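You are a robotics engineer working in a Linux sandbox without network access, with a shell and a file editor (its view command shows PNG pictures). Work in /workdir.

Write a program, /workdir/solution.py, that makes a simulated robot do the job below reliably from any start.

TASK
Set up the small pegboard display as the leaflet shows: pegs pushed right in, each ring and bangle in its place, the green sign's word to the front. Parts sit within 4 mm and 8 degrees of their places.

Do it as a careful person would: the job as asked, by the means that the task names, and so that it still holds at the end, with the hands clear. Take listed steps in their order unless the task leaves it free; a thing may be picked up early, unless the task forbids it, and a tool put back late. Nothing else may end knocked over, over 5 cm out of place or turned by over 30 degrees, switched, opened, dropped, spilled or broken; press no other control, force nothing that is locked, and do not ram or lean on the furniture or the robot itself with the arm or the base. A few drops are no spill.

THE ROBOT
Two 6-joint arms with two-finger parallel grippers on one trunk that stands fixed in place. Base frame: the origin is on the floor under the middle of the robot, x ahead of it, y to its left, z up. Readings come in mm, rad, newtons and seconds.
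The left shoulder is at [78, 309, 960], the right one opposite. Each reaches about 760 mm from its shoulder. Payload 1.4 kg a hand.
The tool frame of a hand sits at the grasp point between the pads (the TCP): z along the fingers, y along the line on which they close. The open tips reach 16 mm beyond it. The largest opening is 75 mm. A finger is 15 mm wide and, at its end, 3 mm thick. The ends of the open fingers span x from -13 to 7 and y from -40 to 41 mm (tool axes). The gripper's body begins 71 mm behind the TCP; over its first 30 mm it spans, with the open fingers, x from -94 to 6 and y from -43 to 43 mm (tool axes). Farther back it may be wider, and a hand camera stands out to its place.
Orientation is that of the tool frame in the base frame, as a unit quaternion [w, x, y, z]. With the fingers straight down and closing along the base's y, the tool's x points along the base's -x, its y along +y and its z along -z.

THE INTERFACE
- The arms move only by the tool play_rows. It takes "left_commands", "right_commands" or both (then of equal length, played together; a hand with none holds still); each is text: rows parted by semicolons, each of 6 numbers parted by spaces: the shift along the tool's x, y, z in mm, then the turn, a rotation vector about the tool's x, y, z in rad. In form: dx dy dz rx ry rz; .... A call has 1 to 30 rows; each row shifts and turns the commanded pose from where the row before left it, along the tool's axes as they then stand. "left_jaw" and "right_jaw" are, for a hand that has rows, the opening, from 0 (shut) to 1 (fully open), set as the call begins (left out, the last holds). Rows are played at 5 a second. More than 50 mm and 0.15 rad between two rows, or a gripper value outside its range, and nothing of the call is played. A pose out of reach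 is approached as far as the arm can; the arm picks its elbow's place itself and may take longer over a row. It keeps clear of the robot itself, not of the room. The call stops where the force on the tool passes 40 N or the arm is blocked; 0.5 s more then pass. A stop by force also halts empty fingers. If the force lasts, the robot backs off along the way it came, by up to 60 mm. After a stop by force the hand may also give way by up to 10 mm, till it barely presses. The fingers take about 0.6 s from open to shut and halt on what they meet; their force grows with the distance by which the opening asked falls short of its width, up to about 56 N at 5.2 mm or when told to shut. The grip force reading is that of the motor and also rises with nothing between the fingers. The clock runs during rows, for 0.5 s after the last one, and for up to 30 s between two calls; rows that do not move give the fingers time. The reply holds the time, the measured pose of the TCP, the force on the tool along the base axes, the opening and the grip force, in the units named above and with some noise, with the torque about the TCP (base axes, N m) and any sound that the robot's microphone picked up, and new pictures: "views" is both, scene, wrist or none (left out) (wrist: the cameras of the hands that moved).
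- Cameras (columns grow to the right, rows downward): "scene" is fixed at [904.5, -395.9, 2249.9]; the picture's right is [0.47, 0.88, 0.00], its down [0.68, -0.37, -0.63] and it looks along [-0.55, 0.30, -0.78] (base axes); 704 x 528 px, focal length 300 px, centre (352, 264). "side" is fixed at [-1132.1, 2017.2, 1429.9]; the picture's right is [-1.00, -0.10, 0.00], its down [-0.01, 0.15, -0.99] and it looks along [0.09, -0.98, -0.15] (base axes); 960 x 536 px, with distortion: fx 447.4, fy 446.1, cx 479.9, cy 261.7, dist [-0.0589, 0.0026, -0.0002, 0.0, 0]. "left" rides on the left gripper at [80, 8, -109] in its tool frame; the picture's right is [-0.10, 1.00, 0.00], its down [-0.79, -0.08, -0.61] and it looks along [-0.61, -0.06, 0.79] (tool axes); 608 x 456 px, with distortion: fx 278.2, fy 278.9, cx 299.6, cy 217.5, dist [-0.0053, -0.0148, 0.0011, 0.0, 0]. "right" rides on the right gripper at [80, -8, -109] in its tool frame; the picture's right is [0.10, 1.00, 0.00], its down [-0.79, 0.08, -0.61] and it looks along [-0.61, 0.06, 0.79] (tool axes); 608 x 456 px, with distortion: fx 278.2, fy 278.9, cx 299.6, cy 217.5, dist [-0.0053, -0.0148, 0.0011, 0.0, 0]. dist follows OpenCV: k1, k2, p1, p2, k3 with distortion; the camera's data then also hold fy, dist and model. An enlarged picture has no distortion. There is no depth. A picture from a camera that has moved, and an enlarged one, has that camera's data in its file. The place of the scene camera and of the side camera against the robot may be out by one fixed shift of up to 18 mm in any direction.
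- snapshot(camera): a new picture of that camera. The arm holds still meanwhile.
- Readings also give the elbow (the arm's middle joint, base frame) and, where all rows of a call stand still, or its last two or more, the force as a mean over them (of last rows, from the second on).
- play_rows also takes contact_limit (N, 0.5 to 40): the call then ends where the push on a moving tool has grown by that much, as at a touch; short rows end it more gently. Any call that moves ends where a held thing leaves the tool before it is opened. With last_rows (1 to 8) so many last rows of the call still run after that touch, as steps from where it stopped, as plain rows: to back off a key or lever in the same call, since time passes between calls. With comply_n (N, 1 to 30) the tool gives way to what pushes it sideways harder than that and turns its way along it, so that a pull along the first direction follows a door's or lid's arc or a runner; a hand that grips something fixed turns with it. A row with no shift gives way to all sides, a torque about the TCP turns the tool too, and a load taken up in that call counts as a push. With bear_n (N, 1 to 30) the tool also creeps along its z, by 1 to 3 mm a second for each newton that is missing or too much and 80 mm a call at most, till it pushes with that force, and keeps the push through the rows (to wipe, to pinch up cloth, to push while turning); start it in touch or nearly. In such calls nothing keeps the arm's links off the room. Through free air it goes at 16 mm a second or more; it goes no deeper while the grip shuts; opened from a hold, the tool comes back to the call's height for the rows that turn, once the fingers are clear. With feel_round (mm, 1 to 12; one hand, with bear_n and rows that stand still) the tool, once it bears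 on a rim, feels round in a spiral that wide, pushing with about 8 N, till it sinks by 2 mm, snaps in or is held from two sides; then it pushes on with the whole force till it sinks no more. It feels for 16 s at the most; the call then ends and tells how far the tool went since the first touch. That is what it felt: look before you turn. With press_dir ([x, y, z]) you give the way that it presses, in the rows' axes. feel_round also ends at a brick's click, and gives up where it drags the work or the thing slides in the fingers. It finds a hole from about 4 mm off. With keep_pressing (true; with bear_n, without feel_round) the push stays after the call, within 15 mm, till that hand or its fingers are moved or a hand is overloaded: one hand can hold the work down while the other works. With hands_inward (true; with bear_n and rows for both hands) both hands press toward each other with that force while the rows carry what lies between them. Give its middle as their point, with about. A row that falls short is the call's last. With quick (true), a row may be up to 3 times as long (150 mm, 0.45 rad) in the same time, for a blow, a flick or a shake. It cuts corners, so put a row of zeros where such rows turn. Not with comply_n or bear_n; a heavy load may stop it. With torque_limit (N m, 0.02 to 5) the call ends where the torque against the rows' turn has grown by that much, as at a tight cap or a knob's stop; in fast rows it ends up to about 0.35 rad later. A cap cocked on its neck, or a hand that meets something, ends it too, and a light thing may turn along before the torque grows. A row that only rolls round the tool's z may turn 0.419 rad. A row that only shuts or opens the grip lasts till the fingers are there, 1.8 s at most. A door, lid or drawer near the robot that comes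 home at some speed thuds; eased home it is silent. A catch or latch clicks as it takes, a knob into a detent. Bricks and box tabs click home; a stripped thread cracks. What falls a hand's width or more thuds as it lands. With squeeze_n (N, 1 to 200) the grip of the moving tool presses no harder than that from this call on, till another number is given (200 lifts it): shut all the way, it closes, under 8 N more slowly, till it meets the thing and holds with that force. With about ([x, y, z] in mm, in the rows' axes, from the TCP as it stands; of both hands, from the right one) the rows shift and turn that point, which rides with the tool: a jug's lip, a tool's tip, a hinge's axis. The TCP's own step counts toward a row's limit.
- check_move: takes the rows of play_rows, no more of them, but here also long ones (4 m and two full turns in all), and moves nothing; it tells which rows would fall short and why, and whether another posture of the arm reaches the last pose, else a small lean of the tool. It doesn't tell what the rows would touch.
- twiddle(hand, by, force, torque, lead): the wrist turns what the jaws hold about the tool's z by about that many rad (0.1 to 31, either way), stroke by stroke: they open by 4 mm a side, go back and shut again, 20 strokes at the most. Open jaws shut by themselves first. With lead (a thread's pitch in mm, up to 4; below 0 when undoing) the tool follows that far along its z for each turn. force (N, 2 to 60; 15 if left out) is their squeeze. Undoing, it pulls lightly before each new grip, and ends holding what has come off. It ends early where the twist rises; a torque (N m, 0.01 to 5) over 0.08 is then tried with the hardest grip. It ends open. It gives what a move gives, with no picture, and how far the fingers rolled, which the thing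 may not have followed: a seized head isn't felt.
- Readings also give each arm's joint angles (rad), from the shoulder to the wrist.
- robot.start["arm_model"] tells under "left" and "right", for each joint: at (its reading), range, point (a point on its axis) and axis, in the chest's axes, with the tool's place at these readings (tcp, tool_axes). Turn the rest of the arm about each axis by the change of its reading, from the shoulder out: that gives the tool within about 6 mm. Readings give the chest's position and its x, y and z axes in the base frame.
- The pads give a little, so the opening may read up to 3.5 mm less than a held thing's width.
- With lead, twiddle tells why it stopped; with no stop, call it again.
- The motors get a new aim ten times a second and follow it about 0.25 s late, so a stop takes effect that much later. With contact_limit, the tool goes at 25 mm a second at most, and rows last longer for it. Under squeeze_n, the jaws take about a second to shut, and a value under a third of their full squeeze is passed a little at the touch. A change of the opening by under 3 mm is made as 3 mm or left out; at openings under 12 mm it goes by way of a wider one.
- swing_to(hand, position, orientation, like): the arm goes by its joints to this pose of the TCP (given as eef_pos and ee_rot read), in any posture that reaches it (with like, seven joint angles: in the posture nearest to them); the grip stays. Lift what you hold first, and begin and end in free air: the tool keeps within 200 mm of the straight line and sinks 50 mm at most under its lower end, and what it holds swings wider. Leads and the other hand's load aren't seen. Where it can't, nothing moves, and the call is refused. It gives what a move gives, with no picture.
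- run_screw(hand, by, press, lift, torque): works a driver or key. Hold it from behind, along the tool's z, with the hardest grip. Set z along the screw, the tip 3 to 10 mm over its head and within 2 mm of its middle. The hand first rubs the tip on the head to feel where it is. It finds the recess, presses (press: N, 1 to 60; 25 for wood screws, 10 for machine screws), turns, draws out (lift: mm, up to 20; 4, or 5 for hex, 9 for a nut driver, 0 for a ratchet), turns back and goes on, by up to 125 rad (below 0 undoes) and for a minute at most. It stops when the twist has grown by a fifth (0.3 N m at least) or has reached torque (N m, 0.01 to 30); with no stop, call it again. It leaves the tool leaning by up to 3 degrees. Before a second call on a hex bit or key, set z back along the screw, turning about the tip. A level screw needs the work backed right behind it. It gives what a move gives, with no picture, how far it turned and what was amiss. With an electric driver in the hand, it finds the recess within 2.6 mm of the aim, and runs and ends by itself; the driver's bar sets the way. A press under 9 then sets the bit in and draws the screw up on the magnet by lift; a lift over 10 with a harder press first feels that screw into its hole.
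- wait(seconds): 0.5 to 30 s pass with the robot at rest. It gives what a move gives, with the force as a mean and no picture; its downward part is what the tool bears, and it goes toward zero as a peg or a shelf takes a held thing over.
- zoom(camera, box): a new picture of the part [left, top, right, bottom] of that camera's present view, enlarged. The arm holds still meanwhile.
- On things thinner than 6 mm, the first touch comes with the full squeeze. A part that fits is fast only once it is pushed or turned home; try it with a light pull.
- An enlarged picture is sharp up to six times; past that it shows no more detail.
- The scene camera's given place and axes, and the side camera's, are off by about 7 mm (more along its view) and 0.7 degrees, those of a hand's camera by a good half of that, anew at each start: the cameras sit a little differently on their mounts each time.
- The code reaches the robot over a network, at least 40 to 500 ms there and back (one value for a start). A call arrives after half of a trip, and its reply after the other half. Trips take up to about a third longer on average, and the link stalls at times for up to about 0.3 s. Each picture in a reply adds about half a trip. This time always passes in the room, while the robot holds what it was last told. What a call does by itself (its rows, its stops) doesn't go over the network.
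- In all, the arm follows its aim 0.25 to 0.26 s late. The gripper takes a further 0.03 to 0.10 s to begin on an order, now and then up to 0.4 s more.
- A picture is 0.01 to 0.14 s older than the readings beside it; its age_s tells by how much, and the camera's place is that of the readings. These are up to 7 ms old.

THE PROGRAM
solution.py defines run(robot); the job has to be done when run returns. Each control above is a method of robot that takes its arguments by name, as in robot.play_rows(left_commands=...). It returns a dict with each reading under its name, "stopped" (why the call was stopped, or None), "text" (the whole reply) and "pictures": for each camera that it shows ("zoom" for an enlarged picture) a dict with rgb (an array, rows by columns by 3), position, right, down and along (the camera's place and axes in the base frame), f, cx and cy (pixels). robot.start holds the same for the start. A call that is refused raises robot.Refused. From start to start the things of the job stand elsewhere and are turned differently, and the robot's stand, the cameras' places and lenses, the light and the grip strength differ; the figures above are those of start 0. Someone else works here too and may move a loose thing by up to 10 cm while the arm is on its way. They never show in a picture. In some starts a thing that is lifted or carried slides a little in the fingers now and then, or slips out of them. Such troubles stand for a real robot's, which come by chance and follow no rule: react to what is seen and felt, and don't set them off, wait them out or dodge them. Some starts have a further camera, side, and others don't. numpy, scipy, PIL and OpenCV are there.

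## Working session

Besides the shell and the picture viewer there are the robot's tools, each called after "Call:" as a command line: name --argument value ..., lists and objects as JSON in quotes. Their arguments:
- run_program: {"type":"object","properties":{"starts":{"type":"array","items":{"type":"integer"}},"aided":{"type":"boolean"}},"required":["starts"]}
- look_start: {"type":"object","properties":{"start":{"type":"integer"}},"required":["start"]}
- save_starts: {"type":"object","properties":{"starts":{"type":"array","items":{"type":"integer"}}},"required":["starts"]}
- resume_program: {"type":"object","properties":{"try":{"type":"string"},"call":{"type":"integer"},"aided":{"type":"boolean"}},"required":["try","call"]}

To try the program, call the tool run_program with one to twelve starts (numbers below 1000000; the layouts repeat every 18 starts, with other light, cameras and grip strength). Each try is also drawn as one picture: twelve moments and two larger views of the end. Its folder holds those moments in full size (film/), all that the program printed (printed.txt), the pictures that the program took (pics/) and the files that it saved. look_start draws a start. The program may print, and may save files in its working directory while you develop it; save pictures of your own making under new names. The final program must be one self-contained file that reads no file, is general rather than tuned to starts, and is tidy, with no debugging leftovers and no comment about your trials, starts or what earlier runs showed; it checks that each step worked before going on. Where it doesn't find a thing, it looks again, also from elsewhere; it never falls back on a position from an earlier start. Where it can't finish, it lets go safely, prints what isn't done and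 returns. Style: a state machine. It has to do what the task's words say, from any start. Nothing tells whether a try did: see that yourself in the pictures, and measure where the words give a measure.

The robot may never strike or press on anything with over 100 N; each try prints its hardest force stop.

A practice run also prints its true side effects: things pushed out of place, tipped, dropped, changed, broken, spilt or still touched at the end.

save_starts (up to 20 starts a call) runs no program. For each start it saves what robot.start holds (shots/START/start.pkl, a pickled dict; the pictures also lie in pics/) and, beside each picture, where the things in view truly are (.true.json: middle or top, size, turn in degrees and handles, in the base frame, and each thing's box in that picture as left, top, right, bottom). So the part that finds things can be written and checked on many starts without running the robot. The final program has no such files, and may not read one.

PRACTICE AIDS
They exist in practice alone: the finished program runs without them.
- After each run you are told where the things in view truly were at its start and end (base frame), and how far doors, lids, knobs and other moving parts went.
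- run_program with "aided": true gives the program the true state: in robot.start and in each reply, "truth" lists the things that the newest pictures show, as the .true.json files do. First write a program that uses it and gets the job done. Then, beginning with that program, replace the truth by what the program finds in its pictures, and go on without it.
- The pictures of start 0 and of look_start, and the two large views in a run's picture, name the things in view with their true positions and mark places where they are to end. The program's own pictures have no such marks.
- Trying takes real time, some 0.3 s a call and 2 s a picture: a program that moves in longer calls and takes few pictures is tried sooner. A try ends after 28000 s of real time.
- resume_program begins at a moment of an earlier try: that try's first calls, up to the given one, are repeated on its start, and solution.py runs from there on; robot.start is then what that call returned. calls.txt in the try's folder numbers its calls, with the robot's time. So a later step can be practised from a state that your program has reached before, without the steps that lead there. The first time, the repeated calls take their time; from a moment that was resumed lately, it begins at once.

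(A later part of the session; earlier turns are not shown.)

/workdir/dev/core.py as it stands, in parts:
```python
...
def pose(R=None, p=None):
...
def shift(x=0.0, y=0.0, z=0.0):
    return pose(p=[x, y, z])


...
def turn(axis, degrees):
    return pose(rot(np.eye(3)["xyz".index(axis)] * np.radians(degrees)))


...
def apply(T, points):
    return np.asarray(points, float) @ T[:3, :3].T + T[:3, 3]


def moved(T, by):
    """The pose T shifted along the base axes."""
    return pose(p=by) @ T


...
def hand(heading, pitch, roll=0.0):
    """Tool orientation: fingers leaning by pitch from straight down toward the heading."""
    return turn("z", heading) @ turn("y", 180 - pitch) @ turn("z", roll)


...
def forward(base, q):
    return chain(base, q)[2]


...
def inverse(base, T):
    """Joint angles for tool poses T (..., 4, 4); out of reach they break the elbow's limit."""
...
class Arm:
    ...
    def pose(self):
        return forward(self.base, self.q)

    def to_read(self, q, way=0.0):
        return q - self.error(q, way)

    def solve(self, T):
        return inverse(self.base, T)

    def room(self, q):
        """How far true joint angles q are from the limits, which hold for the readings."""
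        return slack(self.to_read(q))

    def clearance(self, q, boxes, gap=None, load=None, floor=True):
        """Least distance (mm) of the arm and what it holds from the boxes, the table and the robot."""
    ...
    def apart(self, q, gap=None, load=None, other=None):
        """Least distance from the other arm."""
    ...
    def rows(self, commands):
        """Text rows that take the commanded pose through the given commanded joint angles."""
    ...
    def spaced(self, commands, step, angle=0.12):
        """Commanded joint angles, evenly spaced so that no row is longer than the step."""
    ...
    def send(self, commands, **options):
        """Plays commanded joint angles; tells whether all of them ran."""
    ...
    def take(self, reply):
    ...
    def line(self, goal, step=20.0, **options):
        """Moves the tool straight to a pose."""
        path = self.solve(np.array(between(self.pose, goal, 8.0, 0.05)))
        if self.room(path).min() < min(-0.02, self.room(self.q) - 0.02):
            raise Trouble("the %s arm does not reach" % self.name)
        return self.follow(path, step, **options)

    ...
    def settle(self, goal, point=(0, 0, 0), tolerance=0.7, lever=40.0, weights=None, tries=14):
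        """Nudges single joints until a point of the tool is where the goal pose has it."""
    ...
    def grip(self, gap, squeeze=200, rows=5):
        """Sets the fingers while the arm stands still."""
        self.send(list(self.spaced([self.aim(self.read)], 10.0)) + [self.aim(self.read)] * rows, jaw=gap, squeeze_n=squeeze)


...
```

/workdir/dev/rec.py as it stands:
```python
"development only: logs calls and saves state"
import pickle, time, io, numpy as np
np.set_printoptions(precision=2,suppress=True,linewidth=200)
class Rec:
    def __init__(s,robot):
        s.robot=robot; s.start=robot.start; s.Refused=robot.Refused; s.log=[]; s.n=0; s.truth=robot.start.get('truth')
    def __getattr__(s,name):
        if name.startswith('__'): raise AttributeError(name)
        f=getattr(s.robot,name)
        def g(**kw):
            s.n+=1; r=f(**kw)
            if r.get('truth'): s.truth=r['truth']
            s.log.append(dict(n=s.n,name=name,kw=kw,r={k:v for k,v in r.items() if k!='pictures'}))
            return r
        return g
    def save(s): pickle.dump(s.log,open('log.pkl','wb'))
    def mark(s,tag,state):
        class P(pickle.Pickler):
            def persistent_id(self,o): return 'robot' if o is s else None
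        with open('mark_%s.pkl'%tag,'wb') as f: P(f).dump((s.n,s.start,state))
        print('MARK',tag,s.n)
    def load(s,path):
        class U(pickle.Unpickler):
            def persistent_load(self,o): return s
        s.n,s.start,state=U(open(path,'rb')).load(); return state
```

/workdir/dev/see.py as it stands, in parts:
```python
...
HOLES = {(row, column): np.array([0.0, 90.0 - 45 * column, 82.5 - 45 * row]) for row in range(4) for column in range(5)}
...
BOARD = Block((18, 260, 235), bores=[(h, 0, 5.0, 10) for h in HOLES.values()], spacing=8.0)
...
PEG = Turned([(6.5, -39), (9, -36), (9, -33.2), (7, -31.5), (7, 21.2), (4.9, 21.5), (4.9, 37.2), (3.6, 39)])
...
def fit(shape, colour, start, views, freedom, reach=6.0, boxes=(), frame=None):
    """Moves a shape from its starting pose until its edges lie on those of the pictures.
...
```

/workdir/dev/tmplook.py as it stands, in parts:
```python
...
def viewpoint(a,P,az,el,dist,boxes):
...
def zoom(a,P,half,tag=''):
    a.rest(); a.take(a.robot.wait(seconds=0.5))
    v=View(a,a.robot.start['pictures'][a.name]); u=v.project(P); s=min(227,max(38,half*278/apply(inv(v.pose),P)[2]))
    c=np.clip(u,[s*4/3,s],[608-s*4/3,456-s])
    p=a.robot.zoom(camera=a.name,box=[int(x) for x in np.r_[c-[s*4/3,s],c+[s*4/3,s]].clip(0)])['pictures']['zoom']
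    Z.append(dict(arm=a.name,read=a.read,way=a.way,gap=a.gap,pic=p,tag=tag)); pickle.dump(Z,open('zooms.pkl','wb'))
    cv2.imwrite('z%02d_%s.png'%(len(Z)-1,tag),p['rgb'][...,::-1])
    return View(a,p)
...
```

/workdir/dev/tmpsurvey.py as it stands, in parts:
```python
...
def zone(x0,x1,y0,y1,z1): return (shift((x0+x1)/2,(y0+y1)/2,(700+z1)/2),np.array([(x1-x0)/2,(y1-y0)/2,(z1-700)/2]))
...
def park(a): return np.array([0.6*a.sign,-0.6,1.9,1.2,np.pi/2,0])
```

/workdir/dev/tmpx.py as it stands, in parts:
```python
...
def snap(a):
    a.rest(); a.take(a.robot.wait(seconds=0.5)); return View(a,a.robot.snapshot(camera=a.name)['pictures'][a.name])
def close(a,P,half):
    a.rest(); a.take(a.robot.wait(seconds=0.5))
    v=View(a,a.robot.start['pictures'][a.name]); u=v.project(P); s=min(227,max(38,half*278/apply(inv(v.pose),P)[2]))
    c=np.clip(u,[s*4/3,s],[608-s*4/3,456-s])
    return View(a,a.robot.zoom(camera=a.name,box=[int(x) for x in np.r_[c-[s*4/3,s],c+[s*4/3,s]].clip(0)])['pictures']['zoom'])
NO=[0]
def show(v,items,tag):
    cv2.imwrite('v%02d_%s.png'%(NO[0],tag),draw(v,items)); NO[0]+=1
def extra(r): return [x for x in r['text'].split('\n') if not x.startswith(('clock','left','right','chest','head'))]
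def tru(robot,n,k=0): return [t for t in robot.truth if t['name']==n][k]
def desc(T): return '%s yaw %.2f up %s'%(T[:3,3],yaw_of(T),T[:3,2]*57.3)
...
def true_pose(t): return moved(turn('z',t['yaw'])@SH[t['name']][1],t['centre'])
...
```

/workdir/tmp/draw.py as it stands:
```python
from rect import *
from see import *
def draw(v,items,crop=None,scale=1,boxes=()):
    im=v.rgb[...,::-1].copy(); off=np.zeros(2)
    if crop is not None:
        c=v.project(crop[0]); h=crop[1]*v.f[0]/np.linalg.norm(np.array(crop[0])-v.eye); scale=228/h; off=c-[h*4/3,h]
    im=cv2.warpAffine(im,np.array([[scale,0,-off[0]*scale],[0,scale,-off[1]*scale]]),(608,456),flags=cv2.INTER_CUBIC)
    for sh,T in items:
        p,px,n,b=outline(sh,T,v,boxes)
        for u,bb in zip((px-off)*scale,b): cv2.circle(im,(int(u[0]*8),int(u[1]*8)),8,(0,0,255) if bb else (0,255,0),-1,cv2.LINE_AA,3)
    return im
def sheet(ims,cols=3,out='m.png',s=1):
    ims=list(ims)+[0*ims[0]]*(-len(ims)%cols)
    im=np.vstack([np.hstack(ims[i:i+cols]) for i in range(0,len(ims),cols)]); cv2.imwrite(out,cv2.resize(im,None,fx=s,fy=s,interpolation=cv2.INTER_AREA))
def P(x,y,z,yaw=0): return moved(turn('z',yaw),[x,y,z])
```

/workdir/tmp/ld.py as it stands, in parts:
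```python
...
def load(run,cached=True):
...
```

```bash
cd /workdir; cat > solution.py <<'E'
import sys,re; sys.path.insert(0,'/workdir/dev')
from tmpx import *
def run(robot):
  robot=Rec(robot); A,V,Bd,K=robot.load('/workdir/runs/027_start11/mark_athole.pkl'); a=A['left']; r=A['right']
  try:
    r.take(robot.wait(seconds=.5)); 
    for x in (a,r): x.command=forward(x.stand,x.read); x.forces={}
    r.load=np.zeros((0,4)); r.grip(30); r.line(r.pose@shift(10,0,-50)); 
    t=tru(robot,'small pegboard'); Bd=true_pose(t); hole=apply(Bd,HOLES[0,3]+[-9,0,0]); B=[zone(130,1200,-1000,1000,790),(Bd,BOARD.half),(shift(*(hole-[30,0,0])),np.array([35,15,15]))]
    vs=[]
    for az,el in((85,20),(50,10)):
        q=viewpoint(r,hole,az,el,200,B); r.go(q,B); vs.append(close(r,hole-[20,0,0],50)); vs.append(snap(r))
    Bd=fit(BOARD,None,Bd,vs,(3,3,3,1,2,2),4).pose; print(desc(Bd))
    P=fit(PEG,None,Bd@pose(p=HOLES[0,3]+[-9-23,0,0])@turn('y',90),vs,(2,2,4,3,3,.1),4).pose; print(inv(Bd)@P,robot.truth[:2],[t for t in robot.truth if t['centre'][2]>900])
    sheet([draw(v,[(PEG,P)]) for v in vs[::2]],2,'r.png')
  finally:
    robot.save()
E
tail -3 runs/027_start11/calls.txt; python -c "
import pickle
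L=pickle.load(open('runs/027_start11/log.pkl','rb'))
for l in L:
  if l['name']=='play_rows' and l['n']>188: print(l['n'],l['r']['left_joint angles'],l['r']['right_joint angles'],l['r']['left_wrist_torque'],l['r']['right_wrist_torque'],l['kw']['right_commands'][:200])
"
```

```text
205 321.6 s zoom
206 323.4 s play_rows
207 323.6 s zoom
189 [0.407, 0.405, 0.0, 1.539, 0.648, 0.806, -0.735] [0.452, 0.63, 0.0, 1.117, 1.253, 1.134, 0.342] [-0.12, -0.05, -0.03] [0.04, 0.08, -0.06] 7.959000 1.106000 -2.377000 0.009367 0.023391 0.015015; 7.992000 0.943000 -2.337000 0.009668 0.023201 0.014883
192 [0.408, 0.405, 0.0, 1.539, 0.649, 0.805, -0.735] [0.45, 0.628, 0.0, 1.122, 1.244, 1.136, 0.34] [0.08, 0.31, -0.03] [-0.25, -0.1, -0.1] -13.329000 -1.000000 1.136000 -0.009958 -0.052754 -0.022706; -13.336000 -1.161000 1.135000 -0.009281 -0.053022 -0.022414; 0.000000 -0.000000 0.000000 -0.000000 0.000000 0.000000
194 [0.408, 0.405, 0.0, 1.539, 0.651, 0.806, -0.733] [0.449, 0.627, 0.0, 1.122, 1.236, 1.14, 0.34] [-0.14, -0.03, 0.19] [-0.27, -0.07, -0.14] -6.529000 -0.859000 -0.025000 0.001713 -0.025954 -0.007418; -6.560000 -0.868000 -0.011000 0.001758 -0.026034 -0.007214; -0.000000 -0.000000 -0.000000 -0.000000 -0.000000 -0.000000
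196 [0.408, 0.405, 0.0, 1.539, 0.651, 0.81, -0.726] [0.447, 0.627, 0.0, 1.122, 1.22, 1.143, 0.34] [-0.14, -0.12, 0.31] [-0.25, -0.08, -0.17] -6.470000 -0.566000 -0.023000 -0.000097 -0.025405 -0.007012; -6.497000 -0.577000 -0.011000 -0.000048 -0.025467 -0.006860; -0.000000 -0.000000 0.000000 -0.000000 0.000000 -0.000000
198 [0.41, 0.405, 0.0, 1.538, 0.658, 0.813, -0.724] [0.445, 0.625, 0.0, 1.122, 1.211, 1.148, 0.339] [-0.15, -0.1, 0.53] [-0.29, -0.13, -0.2] -9.788000 -0.865000 -0.054000 -0.000007 -0.038270 -0.009999; -9.847000 -0.889000 -0.027000 0.000103 -0.038401 -0.009666; 0.000000 -0.000000 -0.000000 -0.000000 0.000000 -0.000000
200 [0.41, 0.405, 0.0, 1.538, 0.661, 0.812, -0.724] [0.443, 0.623, 0.0, 1.124, 1.206, 1.152, 0.339] [-0.21, -0.05, 0.59] [-0.35, -0.11, -0.18] -9.897000 -0.920000 0.005000 0.000247 -0.038499 -0.009328; -9.953000 -0.945000 0.035000 0.000355 -0.038618 -0.009004; -0.000000 0.000000 0.000000 0.000000 0.000000 0.000000
202 [0.41, 0.405, 0.0, 1.538, 0.661, 0.817, -0.717] [0.442, 0.623, 0.0, 1.126, 1.19, 1.159, 0.337] [-0.14, -0.22, 0.7] [-0.26, -0.04, -0.06] -13.346000 -1.287000 0.015000 0.000691 -0.051624 -0.011493; -13.440000 -1.331000 0.072000 0.000876 -0.051816 -0.010935; 0.000000 0.000000 0.000000 0.000000 0.000000 -0.000000
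204 [0.412, 0.403, 0.0, 1.539, 0.656, 0.829, -0.696] [0.44, 0.621, 0.0, 1.126, 1.159, 1.173, 0.335] [0.03, -0.19, 0.9] [-0.28, -0.03, -0.14] -13.515000 -1.383000 0.139000 0.001117 -0.051942 -0.010370; -13.602000 -1.425000 0.202000 0.001291 -0.052111 -0.009833; 0.000000 -0.000000 0.000000 -0.000000 -0.000000 -0.000000
206 [0.415, 0.403, 0.0, 1.539, 0.62, 0.855, -0.672] [0.44, 0.623, 0.0, 1.121, 1.171, 1.161, 0.333] [-0.03, 0.35, 0.27] [-0.19, -0.65, -0.19] -17.098000 -1.831000 0.243000 0.001931 -0.065281 -0.011525; -17.222000 -1.891000 0.349000 0.002178 -0.065507 -0.010717; 0.000000 0.000000 -0.000000 -0.000000 -0.000000 0.000000
```

Call:
resume_program --try "runs/027_start11" --call 207 --aided true

```text
start 11: the program ran to its end; ended at 349 s after 17 calls; force stops 0; side effects: show board is still touched; picture: runs/028_start11/film.png
truly, at the start (base frame, mm): display foot middle [450.0, 3.0, 757.0], turned -82.0 degrees; small pegboard middle [411.0, 299.0, 865.0], turned -1.0 degrees; display peg middle [274.0, 115.0, 759.0], turned -80.0 degrees; display peg middle [281.0, 77.0, 759.0], turned -80.0 degrees; display peg middle [287.0, 42.0, 759.0], turned -80.0 degrees; display peg middle [293.0, 6.0, 759.0], turned -80.0 degrees; display peg middle [299.0, -29.0, 759.0], turned -80.0 degrees; display peg middle [305.0, -65.0, 759.0], turned -80.0 degrees; ring shelf middle [329.0, 209.0, 748.0], turned 176.0 degrees; ring cone middle [557.0, -225.0, 764.0], turned -105.0 degrees; wide band ring middle [506.0, -228.0, 744.0], turned -66.0 degrees; ring cone middle [440.0, -259.0, 764.0], turned -94.0 degrees; wide band ring middle [421.0, -189.0, 744.0], turned -80.0 degrees; resin bangle middle [321.0, -277.0, 748.0], turned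 -101.0 degrees; resin bangle middle [210.0, -152.0, 748.0], turned -103.0 degrees; resin bangle middle [209.0, -289.0, 748.0], turned -86.0 degrees
truly, at the end (base frame, mm): display foot middle [447.0, 8.0, 757.0], turned -78.0 degrees; small pegboard middle [456.0, 10.0, 864.0], turned -78.0 degrees; display peg middle [274.0, 115.0, 759.0], turned -80.0 degrees; display peg middle [281.0, 77.0, 759.0], turned -80.0 degrees; display peg middle [287.0, 42.0, 759.0], turned -80.0 degrees; display peg middle [293.0, 6.0, 759.0], turned -80.0 degrees; display peg middle [299.0, -29.0, 759.0], turned -80.0 degrees; display peg middle [432.0, -41.0, 945.0], turned -78.0 degrees; ring shelf middle [329.0, 209.0, 748.0], turned 176.0 degrees; ring cone middle [557.0, -225.0, 764.0], turned -105.0 degrees; wide band ring middle [506.0, -228.0, 744.0], turned -66.0 degrees; ring cone middle [440.0, -259.0, 764.0], turned -94.0 degrees; wide band ring middle [421.0, -189.0, 744.0], turned -80.0 degrees; resin bangle middle [321.0, -277.0, 748.0], turned -101.0 degrees; resin bangle middle [210.0, -152.0, 748.0], turned -103.0 degrees; resin bangle middle [209.0, -289.0, 748.0], turned -86.0 degrees
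[455.99   9.09 863.27] yaw 12.16 up [ 1.01 -0.03 57.29]
[[  0.04   0.06   1.   -35.01]
 [ -0.     1.    -0.06 -45.8 ]
 [ -1.     0.     0.04  81.33]
 [  0.     0.     0.     1.  ]] [{'name': 'display foot', 'centre': [447.0, 8.0, 757.0], 'size': [300.0, 125.0, 34.0], 'yaw': -78.0, 'tilt': 0, 'foot_top_z': [740.0, 774.0]}, {'name': 'small pegboard', 'centre': [456.0, 10.0, 864.0], 'size': [260.0, 18.0, 235.0], 'yaw': -78.0, 'tilt': 1, 'foot_top_z': [746.0, 981.0]}] [{'name': 'display peg', 'centre': [432.0, -41.0, 945.0], 'size': [18.0, 18.0, 78.0], 'yaw': -78.0, 'tilt': 92, 'foot_top_z': [931.0, 959.0]}]
```

View /workdir/runs/028_start11/r.png

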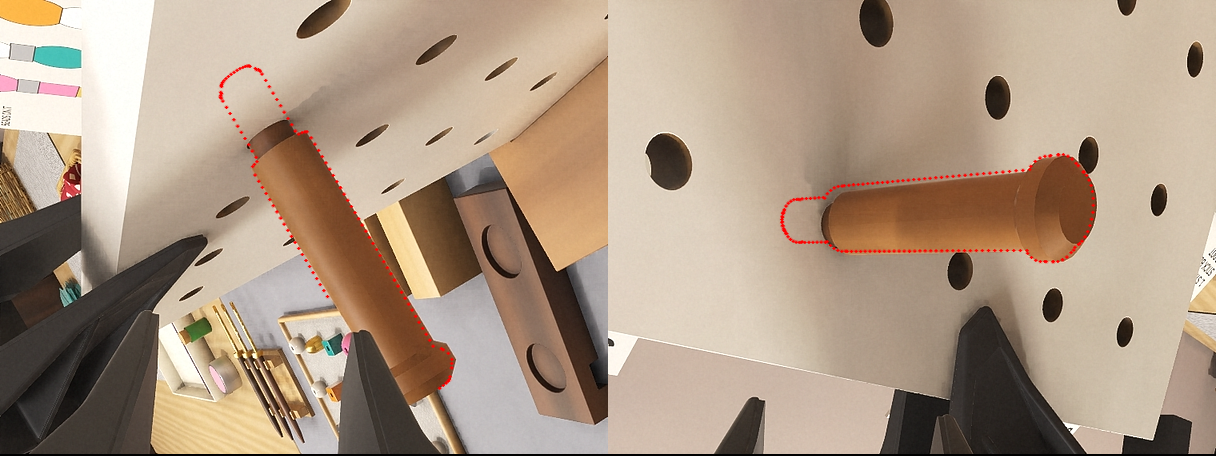

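```bash
cd /workdir
cat > solution.py <<'E'
import sys,re; sys.path.insert(0,'/workdir/dev')
from tmpx import *
def run(robot):
  robot=Rec(robot); A,V,Bd,K=robot.load('/workdir/runs/027_start11/mark_athole.pkl'); a=A['left']; r=A['right']; robot.n=207
  try:
    r.take(robot.wait(seconds=.5)); 
    for x in (a,r): x.command=forward(x.stand,x.read); x.forces={}
    r.load=np.zeros((0,4)); r.grip(30); r.line(r.pose@shift(10,0,-50)); a.grip(45); a.line(moved(a.pose,[0,0,40]))
    t=tru(robot,'small pegboard'); Bd=true_pose(t); hole=HOLES[0,3]+[-9,0,0]; B=[zone(130,1200,-1000,1000,790),(Bd,BOARD.half),(Bd@shift(*(hole-[30,0,0])),np.array([35,10,10]))]
    def G(d): return Bd@pose(p=hole+[-60.5+d,0,-1])@hand(0,85,-70)@shift(0,0,-16)
    r.grip(0); print(r.room(r.solve(G(0))),r.clearance(r.solve(G(-20)),B)); r.go(G(-25),B); v=close(r,apply(Bd,hole),100)
    Bd=fit(BOARD,None,Bd,[v],(3,3,3,1,2,2),4).pose; print(desc(Bd)); show(v,[(BOARD,Bd)],'b')
    L=Bd@shift(0,-40,117.5-6)@hand(-90,55); print(a.room(a.solve(L)),a.apart(a.solve(L),18,other=r.solve(G(0))))
    a.line(moved(L,[0,0,35])); a.line(L); a.settle(L,tolerance=1.5); a.grip(0,rows=8); print(a.gap)
    print(r.settle(G(-8),[0,0,16],1,30)); robot.mark('push',(A,V,Bd))
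    n=Bd[:3,0]; HB=inv(a.pose)@Bd; a0=a.to_read(a.q); tip=np.array([0,0,16.])
    def rep(tag):
        t=max([t for t in robot.truth if t['name']=='display peg'],key=lambda t:t['centre'][2]); b=tru(robot,'small pegboard')
        print(tag,'tip',apply(inv(Bd)@r.pose,tip)-hole+[60.5,0,0],'rel',apply(inv(a.pose@HB)@r.pose,tip)-hole+[60.5,0,0],'F',r.force,a.force,t['centre'],t['tilt'],b['centre'],b['tilt'],b['yaw'],[x for x in extra(r.reply) if 'allow' not in x])
    for f in (2,4,6,8,10,13,16,20,24):
        r.forces['push']=(tip,n*f); c0=inverse(a.stand,a.command); a.forces={'push':(apply(HB,[0,-40,110]),-n*f)}; c1=a.aim(a0)
        L=a.rows([(c0+c1)/2,c1,c1]); c0=inverse(r.stand,r.command); c1=r.aim(r.to_read(r.solve(G(0))))
        ok=r.take(robot.play_rows(left_commands=L,right_commands=r.rows([(c0+c1)/2,c1,c1])))
        robot.zoom(camera='right',box=[200,100,400,250]); rep('F%d'%f)
        if not ok: break
  finally:
    robot.save()
E
```

```text
(no output)
```

Call:
resume_program --try "runs/027_start11" --call 207 --aided true

```text
start 11: the program ran to its end; ended at 399 s after 60 calls; force stops 0; side effects: show board is still touched; picture: runs/029_start11/film.png
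truly, at the start (base frame, mm): display foot middle [450.0, 3.0, 757.0], turned -82.0 degrees; small pegboard middle [411.0, 299.0, 865.0], turned -1.0 degrees; display peg middle [274.0, 115.0, 759.0], turned -80.0 degrees; display peg middle [281.0, 77.0, 759.0], turned -80.0 degrees; display peg middle [287.0, 42.0, 759.0], turned -80.0 degrees; display peg middle [293.0, 6.0, 759.0], turned -80.0 degrees; display peg middle [299.0, -29.0, 759.0], turned -80.0 degrees; display peg middle [305.0, -65.0, 759.0], turned -80.0 degrees; ring shelf middle [329.0, 209.0, 748.0], turned 176.0 degrees; ring cone middle [557.0, -225.0, 764.0], turned -105.0 degrees; wide band ring middle [506.0, -228.0, 744.0], turned -66.0 degrees; ring cone middle [440.0, -259.0, 764.0], turned -94.0 degrees; wide band ring middle [421.0, -189.0, 744.0], turned -80.0 degrees; resin bangle middle [321.0, -277.0, 748.0], turned -101.0 degrees; resin bangle middle [210.0, -152.0, 748.0], turned -103.0 degrees; resin bangle middle [209.0, -289.0, 748.0], turned -86.0 degrees
truly, at the end (base frame, mm): display foot middle [449.0, 7.0, 757.0], turned -78.0 degrees; small pegboard middle [457.0, 8.0, 863.0], turned -78.0 degrees; display peg middle [274.0, 115.0, 759.0], turned -80.0 degrees; display peg middle [281.0, 77.0, 759.0], turned -80.0 degrees; display peg middle [287.0, 42.0, 759.0], turned -80.0 degrees; display peg middle [293.0, 6.0, 759.0], turned -80.0 degrees; display peg middle [299.0, -29.0, 759.0], turned -80.0 degrees; display peg middle [436.0, -42.0, 945.0], turned -77.0 degrees; ring shelf middle [329.0, 209.0, 748.0], turned 176.0 degrees; ring cone middle [557.0, -225.0, 764.0], turned -105.0 degrees; wide band ring middle [506.0, -228.0, 744.0], turned -66.0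 degrees; ring cone middle [440.0, -259.0, 764.0], turned -94.0 degrees; wide band ring middle [421.0, -189.0, 744.0], turned -80.0 degrees; resin bangle middle [321.0, -277.0, 748.0], turned -101.0 degrees; resin bangle middle [210.0, -152.0, 748.0], turned -103.0 degrees; resin bangle middle [209.0, -289.0, 748.0], turned -86.0 degrees
0.2840820254840981 15.26431236017796
[455.63  10.17 862.35] yaw 12.00 up [-0.29 -0.11 57.3 ]
0.7298550443061701 57.48524310985486
17.4
2.8448836607450563
MARK push 249
F2 tip [-2.82  0.1  -2.68] rel [-2.87 -0.17 -2.47] F [-3.4 -1.5 -1.7] [-0.6  0.9 14.2] [429.0, -40.0, 944.0] 93 [456.0, 9.0, 863.0] 1 -79.0 ['stops so far: 1']
F4 tip [-1.92 -0.41 -1.93] rel [-1.48 -0.57 -2.19] F [-4.8 -1.3 -1.4] [ 0.3  0.6 13.1] [431.0, -40.0, 945.0] 93 [456.0, 9.0, 863.0] 1 -79.0 ['stops so far: 1']
F6 tip [ 1.89 -0.69  0.19] rel [ 2.24 -0.54 -0.18] F [-2.6 -1.5 -1. ] [ 0.7  1.4 11. ] [434.0, -40.0, 945.0] 92 [456.0, 9.0, 863.0] 1 -79.0 ['stops so far: 1']
F8 tip [ 1.87 -0.67  0.13] rel [ 2.54 -0.53 -0.31] F [-4.4 -2.8 -1.7] [ 0.6  2.6 11.1] [434.0, -40.0, 945.0] 92 [456.0, 9.0, 863.0] 1 -79.0 ['stops so far: 1']
F10 tip [ 1.97 -0.98  0.07] rel [ 2.87 -0.94 -0.48] F [-6.4 -3.7 -1.4] [ 8.3  1.7 13.5] [434.0, -40.0, 945.0] 92 [455.0, 9.0, 863.0] 1 -79.0 ['stops so far: 1']
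F13 tip [ 2.15 -1.61  0.27] rel [ 3.97 -2.74  0.35] F [-10.2  -3.6  -0.3] [ 8.2  2.3 12.4] [434.0, -40.0, 945.0] 92 [455.0, 9.0, 863.0] 1 -79.0 ['stops so far: 1']
F16 tip [ 2.12 -2.24  0.61] rel [ 4.64 -3.69  0.97] F [-12.3  -5.2  -1.3] [10.1  3.7 12.6] [434.0, -40.0, 945.0] 91 [455.0, 9.0, 863.0] 1 -79.0 ['stops so far: 1']
F20 tip [ 2.2  -3.2   1.86] rel [ 5.58 -5.03  2.07] F [-15.3  -5.7  -0.4] [16.2  3.1 13.8] [434.0, -40.0, 946.0] 90 [455.0, 9.0, 863.0] 0 -79.0 ['stops so far: 1']
F24 tip [ 0.14 -5.38  1.92] rel [-9.84 -2.88  1.12] F [-1.3  1.1  0.4] [ 0.2 -1.2 -0.1] [436.0, -42.0, 945.0] 92 [457.0, 8.0, 863.0] 0 -78.0 ['stops so far: 2', 'stopped in row 3 (left hand): the arm was blocked; the commanded pose is now the measured one']
```

```bash
cd /workdir; tail -2 runs/029_start11/calls.txt; cat > solution.py <<'E'
import sys,re; sys.path.insert(0,'/workdir/dev')
from tmpx import *
def run(robot):
  robot=Rec(robot); A,V,Bd=robot.load('/workdir/runs/029_start11/mark_push.pkl'); a=A['left']; r=A['right']
  try:
    r.take(robot.wait(seconds=.5)); 
    for x in (a,r): x.command=forward(x.stand,x.read); x.forces={}
    r.line(r.pose@shift(0,0,-50)); r.grip(70); a.grip(45); a.line(moved(a.pose,[0,0,50]))
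    t=tru(robot,'small pegboard'); Bd=true_pose(t); hole=apply(Bd,HOLES[0,3]+[-9,0,0]); B=[zone(130,1200,-1000,1000,790),(Bd,BOARD.half),(shift(*(hole-[30,0,0])),np.array([35,15,15]))]
    vs=[]
    for az,el in((97,10),(90,-20)):
        q=viewpoint(r,hole,az,el,200,B); r.go(q,B); vs.append(close(r,hole-[10,0,0],25))
    print([t for t in robot.truth if t['centre'][2]>800])
    sheet([draw(v,[]) for v in vs],2,'r.png')
  finally:
    robot.save()
E
```

```text
266 398.6 s play_rows
267 398.8 s zoom
```

Call:
resume_program --try "runs/029_start11" --call 267 --aided true

```text
start 11: the program ran to its end; ended at 426 s after 13 calls; force stops 0; side effects: none; picture: runs/030_start11/film.png
truly, at the start (base frame, mm): display foot middle [450.0, 3.0, 757.0], turned -82.0 degrees; small pegboard middle [411.0, 299.0, 865.0], turned -1.0 degrees; display peg middle [274.0, 115.0, 759.0], turned -80.0 degrees; display peg middle [281.0, 77.0, 759.0], turned -80.0 degrees; display peg middle [287.0, 42.0, 759.0], turned -80.0 degrees; display peg middle [293.0, 6.0, 759.0], turned -80.0 degrees; display peg middle [299.0, -29.0, 759.0], turned -80.0 degrees; display peg middle [305.0, -65.0, 759.0], turned -80.0 degrees; ring shelf middle [329.0, 209.0, 748.0], turned 176.0 degrees; ring cone middle [557.0, -225.0, 764.0], turned -105.0 degrees; wide band ring middle [506.0, -228.0, 744.0], turned -66.0 degrees; ring cone middle [440.0, -259.0, 764.0], turned -94.0 degrees; wide band ring middle [421.0, -189.0, 744.0], turned -80.0 degrees; resin bangle middle [321.0, -277.0, 748.0], turned -101.0 degrees; resin bangle middle [210.0, -152.0, 748.0], turned -103.0 degrees; resin bangle middle [209.0, -289.0, 748.0], turned -86.0 degrees
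truly, at the end (base frame, mm): display foot middle [449.0, 7.0, 757.0], turned -78.0 degrees; small pegboard middle [457.0, 8.0, 863.0], turned -78.0 degrees; display peg middle [274.0, 115.0, 759.0], turned -80.0 degrees; display peg middle [281.0, 77.0, 759.0], turned -80.0 degrees; display peg middle [287.0, 42.0, 759.0], turned -80.0 degrees; display peg middle [293.0, 6.0, 759.0], turned -80.0 degrees; display peg middle [299.0, -29.0, 759.0], turned -80.0 degrees; display peg middle [436.0, -42.0, 945.0], turned -77.0 degrees; ring shelf middle [329.0, 209.0, 748.0], turned 176.0 degrees; ring cone middle [557.0, -225.0, 764.0], turned -105.0 degrees; ring cone middle [440.0, -259.0, 764.0], turned -94.0 degrees; resin bangle middle [321.0, -277.0, 748.0], turned -101.0 degrees; resin bangle middle [210.0, -152.0, 748.0], turned -103.0 degrees; resin bangle middle [209.0, -289.0, 748.0], turned -86.0 degrees; resin bangle middle [313.0, -164.0, 748.0], turned -87.0 degrees; header sign middle [492.0, 214.0, 762.0], turned 9.0 degrees
[{'name': 'small pegboard', 'centre': [457.0, 8.0, 863.0], 'size': [260.0, 18.0, 235.0], 'yaw': -78.0, 'tilt': 0, 'foot_top_z': [746.0, 981.0]}, {'name': 'display peg', 'centre': [436.0, -42.0, 945.0], 'size': [18.0, 18.0, 78.0], 'yaw': -77.0, 'tilt': 92, 'foot_top_z': [931.0, 959.0]}]
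```

View /workdir/runs/030_start11/r.png

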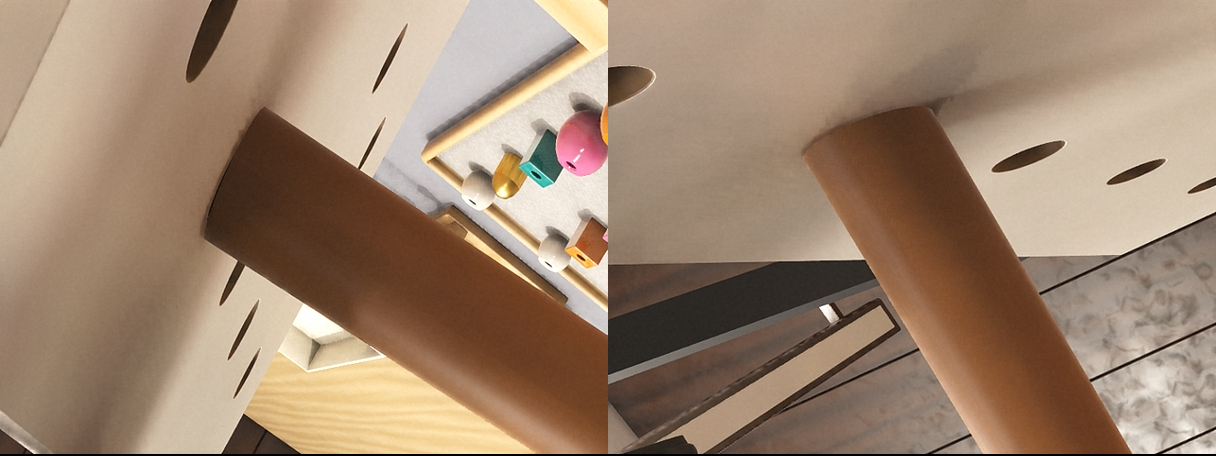

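```bash
cd /workdir
python - <<'E'
import pickle
for l in pickle.load(open('/workdir/runs/030_start11/log.pkl','rb')):
    for t in l['r'].get('truth',[]) or []:
        if 'sign' in t['name'] or 'shelf' in t['name'] or 'cone' in t['name'] or 'ring' in t['name']: print(t)
E
cat > solution.py <<'E'
import sys,re; sys.path.insert(0,'/workdir/dev')
from tmpx import *
def run(robot):
    robot=Rec(robot)
    A={n:Arm(robot,n) for n in('left','right')}; A['left'].other=A['right']; A['right'].other=A['left']
    S=[]; T={}
    a=A['left']; a.line(moved(a.pose,[0,0,max(1,1025-a.pose[2,3])]))
    a.go(park(a),UNSEEN)
    for n in('right','left'):
        a=A[n]
        for q in SURVEY[n]:
            a.go(q,UNSEEN); a.send(list(a.spaced([a.aim(a.read)],10.))+[a.aim(a.read)]*2,views='wrist'); p=a.reply['pictures'][n]
            S.append(dict(arm=n,read=a.read,way=a.way,gap=a.gap,pic=p,truth=robot.truth))
        if n=='right': a.go(park(a),UNSEEN)
    pickle.dump(dict(V=S,start=robot.start),open('survey.pkl','wb'))
E
```

```text
{'name': 'ring shelf', 'centre': [329.0, 209.0, 748.0], 'size': [140.0, 50.0, 17.0], 'yaw': 176.0, 'tilt': 0, 'foot_top_z': [740.0, 757.0]}
{'name': 'ring cone', 'centre': [557.0, -225.0, 764.0], 'size': [28.0, 28.0, 48.0], 'yaw': -105.0, 'tilt': 0, 'foot_top_z': [740.0, 788.0]}
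{'name': 'wide band ring', 'centre': [506.0, -228.0, 744.0], 'size': [23.0, 23.0, 9.0], 'yaw': -66.0, 'tilt': 0, 'foot_top_z': [740.0, 749.0]}
{'name': 'ring cone', 'centre': [440.0, -259.0, 764.0], 'size': [28.0, 28.0, 48.0], 'yaw': -94.0, 'tilt': 0, 'foot_top_z': [740.0, 788.0]}
{'name': 'wide band ring', 'centre': [421.0, -189.0, 744.0], 'size': [23.0, 23.0, 9.0], 'yaw': -80.0, 'tilt': 0, 'foot_top_z': [740.0, 749.0]}
{'name': 'ring shelf', 'centre': [329.0, 209.0, 748.0], 'size': [140.0, 50.0, 17.0], 'yaw': 176.0, 'tilt': 0, 'foot_top_z': [740.0, 757.0]}
{'name': 'ring cone', 'centre': [557.0, -225.0, 764.0], 'size': [28.0, 28.0, 48.0], 'yaw': -105.0, 'tilt': 0, 'foot_top_z': [740.0, 788.0]}
{'name': 'wide band ring', 'centre': [506.0, -228.0, 744.0], 'size': [23.0, 23.0, 9.0], 'yaw': -66.0, 'tilt': 0, 'foot_top_z': [740.0, 749.0]}
{'name': 'ring cone', 'centre': [440.0, -259.0, 764.0], 'size': [28.0, 28.0, 48.0], 'yaw': -94.0, 'tilt': 0, 'foot_top_z': [740.0, 788.0]}
{'name': 'wide band ring', 'centre': [421.0, -189.0, 744.0], 'size': [23.0, 23.0, 9.0], 'yaw': -80.0, 'tilt': 0, 'foot_top_z': [740.0, 749.0]}
{'name': 'ring shelf', 'centre': [329.0, 209.0, 748.0], 'size': [140.0, 50.0, 17.0], 'yaw': 176.0, 'tilt': 0, 'foot_top_z': [740.0, 757.0]}
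{'name': 'ring cone', 'centre': [557.0, -225.0, 764.0], 'size': [28.0, 28.0, 48.0], 'yaw': -105.0, 'tilt': 0, 'foot_top_z': [740.0, 788.0]}
{'name': 'wide band ring', 'centre': [506.0, -228.0, 744.0], 'size': [23.0, 23.0, 9.0], 'yaw': -66.0, 'tilt': 0, 'foot_top_z': [740.0, 749.0]}
{'name': 'ring cone', 'centre': [440.0, -259.0, 764.0], 'size': [28.0, 28.0, 48.0], 'yaw': -94.0, 'tilt': 0, 'foot_top_z': [740.0, 788.0]}
{'name': 'wide band ring', 'centre': [421.0, -189.0, 744.0], 'size': [23.0, 23.0, 9.0], 'yaw': -80.0, 'tilt': 0, 'foot_top_z': [740.0, 749.0]}
{'name': 'ring shelf', 'centre': [329.0, 209.0, 748.0], 'size': [140.0, 50.0, 17.0], 'yaw': 176.0, 'tilt': 0, 'foot_top_z': [740.0, 757.0]}
{'name': 'ring cone', 'centre': [557.0, -225.0, 764.0], 'size': [28.0, 28.0, 48.0], 'yaw': -105.0, 'tilt': 0, 'foot_top_z': [740.0, 788.0]}
{'name': 'wide band ring', 'centre': [506.0, -228.0, 744.0], 'size': [23.0, 23.0, 9.0], 'yaw': -66.0, 'tilt': 0, 'foot_top_z': [740.0, 749.0]}
{'name': 'ring cone', 'centre': [440.0, -259.0, 764.0], 'size': [28.0, 28.0, 48.0], 'yaw': -94.0, 'tilt': 0, 'foot_top_z': [740.0, 788.0]}
{'name': 'wide band ring', 'centre': [421.0, -189.0, 744.0], 'size': [23.0, 23.0, 9.0], 'yaw': -80.0, 'tilt': 0, 'foot_top_z': [740.0, 749.0]}
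{'name': 'ring shelf', 'centre': [329.0, 209.0, 748.0], 'size': [140.0, 50.0, 17.0], 'yaw': 176.0, 'tilt': 0, 'foot_top_z': [740.0, 757.0]}
{'name': 'ring cone', 'centre': [557.0, -225.0, 764.0], 'size': [28.0, 28.0, 48.0], 'yaw': -105.0, 'tilt': 0, 'foot_top_z': [740.0, 788.0]}
{'name': 'wide band ring', 'centre': [506.0, -228.0, 744.0], 'size': [23.0, 23.0, 9.0], 'yaw': -66.0, 'tilt': 0, 'foot_top_z': [740.0, 749.0]}
{'name': 'ring cone', 'centre': [440.0, -259.0, 764.0], 'size': [28.0, 28.0, 48.0], 'yaw': -94.0, 'tilt': 0, 'foot_top_z': [740.0, 788.0]}
{'name': 'wide band ring', 'centre': [421.0, -189.0, 744.0], 'size': [23.0, 23.0, 9.0], 'yaw': -80.0, 'tilt': 0, 'foot_top_z': [740.0, 749.0]}
{'name': 'ring shelf', 'centre': [329.0, 209.0, 748.0], 'size': [140.0, 50.0, 17.0], 'yaw': 176.0, 'tilt': 0, 'foot_top_z': [740.0, 757.0]}
{'name': 'ring cone', 'centre': [557.0, -225.0, 764.0], 'size': [28.0, 28.0, 48.0], 'yaw': -105.0, 'tilt': 0, 'foot_top_z': [740.0, 788.0]}
{'name': 'wide band ring', 'centre': [506.0, -228.0, 744.0], 'size': [23.0, 23.0, 9.0], 'yaw': -66.0, 'tilt': 0, 'foot_top_z': [740.0, 749.0]}
{'name': 'ring cone', 'centre': [440.0, -259.0, 764.0], 'size': [28.0, 28.0, 48.0], 'yaw': -94.0, 'tilt': 0, 'foot_top_z': [740.0, 788.0]}
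{'name': 'wide band ring', 'centre': [421.0, -189.0, 744.0], 'size': [23.0, 23.0, 9.0], 'yaw': -80.0, 'tilt': 0, 'foot_top_z': [740.0, 749.0]}
{'name': 'ring shelf', 'centre': [329.0, 209.0, 748.0], 'size': [140.0, 50.0, 17.0], 'yaw': 176.0, 'tilt': 0, 'foot_top_z': [740.0, 757.0]}
{'name': 'ring cone', 'centre': [557.0, -225.0, 764.0], 'size': [28.0, 28.0, 48.0], 'yaw': -105.0, 'tilt': 0, 'foot_top_z': [740.0, 788.0]}
{'name': 'wide band ring', 'centre': [506.0, -228.0, 744.0], 'size': [23.0, 23.0, 9.0], 'yaw': -66.0, 'tilt': 0, 'foot_top_z': [740.0, 749.0]}
{'name': 'ring cone', 'centre': [440.0, -259.0, 764.0], 'size': [28.0, 28.0, 48.0], 'yaw': -94.0, 'tilt': 0, 'foot_top_z': [740.0, 788.0]}
{'name': 'wide band ring', 'centre': [421.0, -189.0, 744.0], 'size': [23.0, 23.0, 9.0], 'yaw': -80.0, 'tilt': 0, 'foot_top_z': [740.0, 749.0]}
{'name': 'ring shelf', 'centre': [329.0, 209.0, 748.0], 'size': [140.0, 50.0, 17.0], 'yaw': 176.0, 'tilt': 0, 'foot_top_z': [740.0, 757.0]}
{'name': 'ring cone', 'centre': [557.0, -225.0, 764.0], 'size': [28.0, 28.0, 48.0], 'yaw': -105.0, 'tilt': 0, 'foot_top_z': [740.0, 788.0]}
{'name': 'wide band ring', 'centre': [506.0, -228.0, 744.0], 'size': [23.0, 23.0, 9.0], 'yaw': -66.0, 'tilt': 0, 'foot_top_z': [740.0, 749.0]}
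{'name': 'ring cone', 'centre': [440.0, -259.0, 764.0], 'size': [28.0, 28.0, 48.0], 'yaw': -94.0, 'tilt': 0, 'foot_top_z': [740.0, 788.0]}
{'name': 'wide band ring', 'centre': [421.0, -189.0, 744.0], 'size': [23.0, 23.0, 9.0], 'yaw': -80.0, 'tilt': 0, 'foot_top_z': [740.0, 749.0]}
{'name': 'ring shelf', 'centre': [329.0, 209.0, 748.0], 'size': [140.0, 50.0, 17.0], 'yaw': 176.0, 'tilt': 0, 'foot_top_z': [740.0, 757.0]}
{'name': 'ring cone', 'centre': [557.0, -225.0, 764.0], 'size': [28.0, 28.0, 48.0], 'yaw': -105.0, 'tilt': 0, 'foot_top_z': [740.0, 788.0]}
{'name': 'wide band ring', 'centre': [506.0, -228.0, 744.0], 'size': [23.0, 23.0, 9.0], 'yaw': -66.0, 'tilt': 0, 'foot_top_z': [740.0, 749.0]}
{'name': 'ring cone', 'centre': [440.0, -259.0, 764.0], 'size': [28.0, 28.0, 48.0], 'yaw': -94.0, 'tilt': 0, 'foot_top_z': [740.0, 788.0]}
{'name': 'wide band ring', 'centre': [421.0, -189.0, 744.0], 'size': [23.0, 23.0, 9.0], 'yaw': -80.0, 'tilt': 0, 'foot_top_z': [740.0, 749.0]}
{'name': 'ring shelf', 'centre': [329.0, 209.0, 748.0], 'size': [140.0, 50.0, 17.0], 'yaw': 176.0, 'tilt': 0, 'foot_top_z': [740.0, 757.0]}
{'name': 'ring cone', 'centre': [557.0, -225.0, 764.0], 'size': [28.0, 28.0, 48.0], 'yaw': -105.0, 'tilt': 0, 'foot_top_z': [740.0, 788.0]}
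{'name': 'wide band ring', 'centre': [506.0, -228.0, 744.0], 'size': [23.0, 23.0, 9.0], 'yaw': -66.0, 'tilt': 0, 'foot_top_z': [740.0, 749.0]}
{'name': 'ring cone', 'centre': [440.0, -259.0, 764.0], 'size': [28.0, 28.0, 48.0], 'yaw': -94.0, 'tilt': 0, 'foot_top_z': [740.0, 788.0]}
{'name': 'wide band ring', 'centre': [421.0, -189.0, 744.0], 'size': [23.0, 23.0, 9.0], 'yaw': -80.0, 'tilt': 0, 'foot_top_z': [740.0, 749.0]}
{'name': 'ring shelf', 'centre': [329.0, 209.0, 748.0], 'size': [140.0, 50.0, 17.0], 'yaw': 176.0, 'tilt': 0, 'foot_top_z': [740.0, 757.0]}
{'name': 'ring cone', 'centre': [557.0, -225.0, 764.0], 'size': [28.0, 28.0, 48.0], 'yaw': -105.0, 'tilt': 0, 'foot_top_z': [740.0, 788.0]}
{'name': 'wide band ring', 'centre': [506.0, -228.0, 744.0], 'size': [23.0, 23.0, 9.0], 'yaw': -66.0, 'tilt': 0, 'foot_top_z': [740.0, 749.0]}
{'name': 'ring cone', 'centre': [440.0, -259.0, 764.0], 'size': [28.0, 28.0, 48.0], 'yaw': -94.0, 'tilt': 0, 'foot_top_z': [740.0, 788.0]}
{'name': 'wide band ring', 'centre': [421.0, -189.0, 744.0], 'size': [23.0, 23.0, 9.0], 'yaw': -80.0, 'tilt': 0, 'foot_top_z': [740.0, 749.0]}
{'name': 'ring shelf', 'centre': [329.0, 209.0, 748.0], 'size': [140.0, 50.0, 17.0], 'yaw': 176.0, 'tilt': 0, 'foot_top_z': [740.0, 757.0]}
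{'name': 'ring cone', 'centre': [557.0, -225.0, 764.0], 'size': [28.0, 28.0, 48.0], 'yaw': -105.0, 'tilt': 0, 'foot_top_z': [740.0, 788.0]}
{'name': 'wide band ring', 'centre': [506.0, -228.0, 744.0], 'size': [23.0, 23.0, 9.0], 'yaw': -66.0, 'tilt': 0, 'foot_top_z': [740.0, 749.0]}
{'name': 'ring cone', 'centre': [440.0, -259.0, 764.0], 'size': [28.0, 28.0, 48.0], 'yaw': -94.0, 'tilt': 0, 'foot_top_z': [740.0, 788.0]}
{'name': 'wide band ring', 'centre': [421.0, -189.0, 744.0], 'size': [23.0, 23.0, 9.0], 'yaw': -80.0, 'tilt': 0, 'foot_top_z': [740.0, 749.0]}
{'name': 'ring shelf', 'centre': [329.0, 209.0, 748.0], 'size': [140.0, 50.0, 17.0], 'yaw': 176.0, 'tilt': 0, 'foot_top_z': [740.0, 757.0]}
{'name': 'ring cone', 'centre': [557.0, -225.0, 764.0], 'size': [28.0, 28.0, 48.0], 'yaw': -105.0, 'tilt': 0, 'foot_top_z': [740.0, 788.0]}
{'name': 'wide band ring', 'centre': [506.0, -228.0, 744.0], 'size': [23.0, 23.0, 9.0], 'yaw': -66.0, 'tilt': 0, 'foot_top_z': [740.0, 749.0]}
{'name': 'ring cone', 'centre': [440.0, -259.0, 764.0], 'size': [28.0, 28.0, 48.0], 'yaw': -94.0, 'tilt': 0, 'foot_top_z': [740.0, 788.0]}
{'name': 'wide band ring', 'centre': [421.0, -189.0, 744.0], 'size': [23.0, 23.0, 9.0], 'yaw': -80.0, 'tilt': 0, 'foot_top_z': [740.0, 749.0]}
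```

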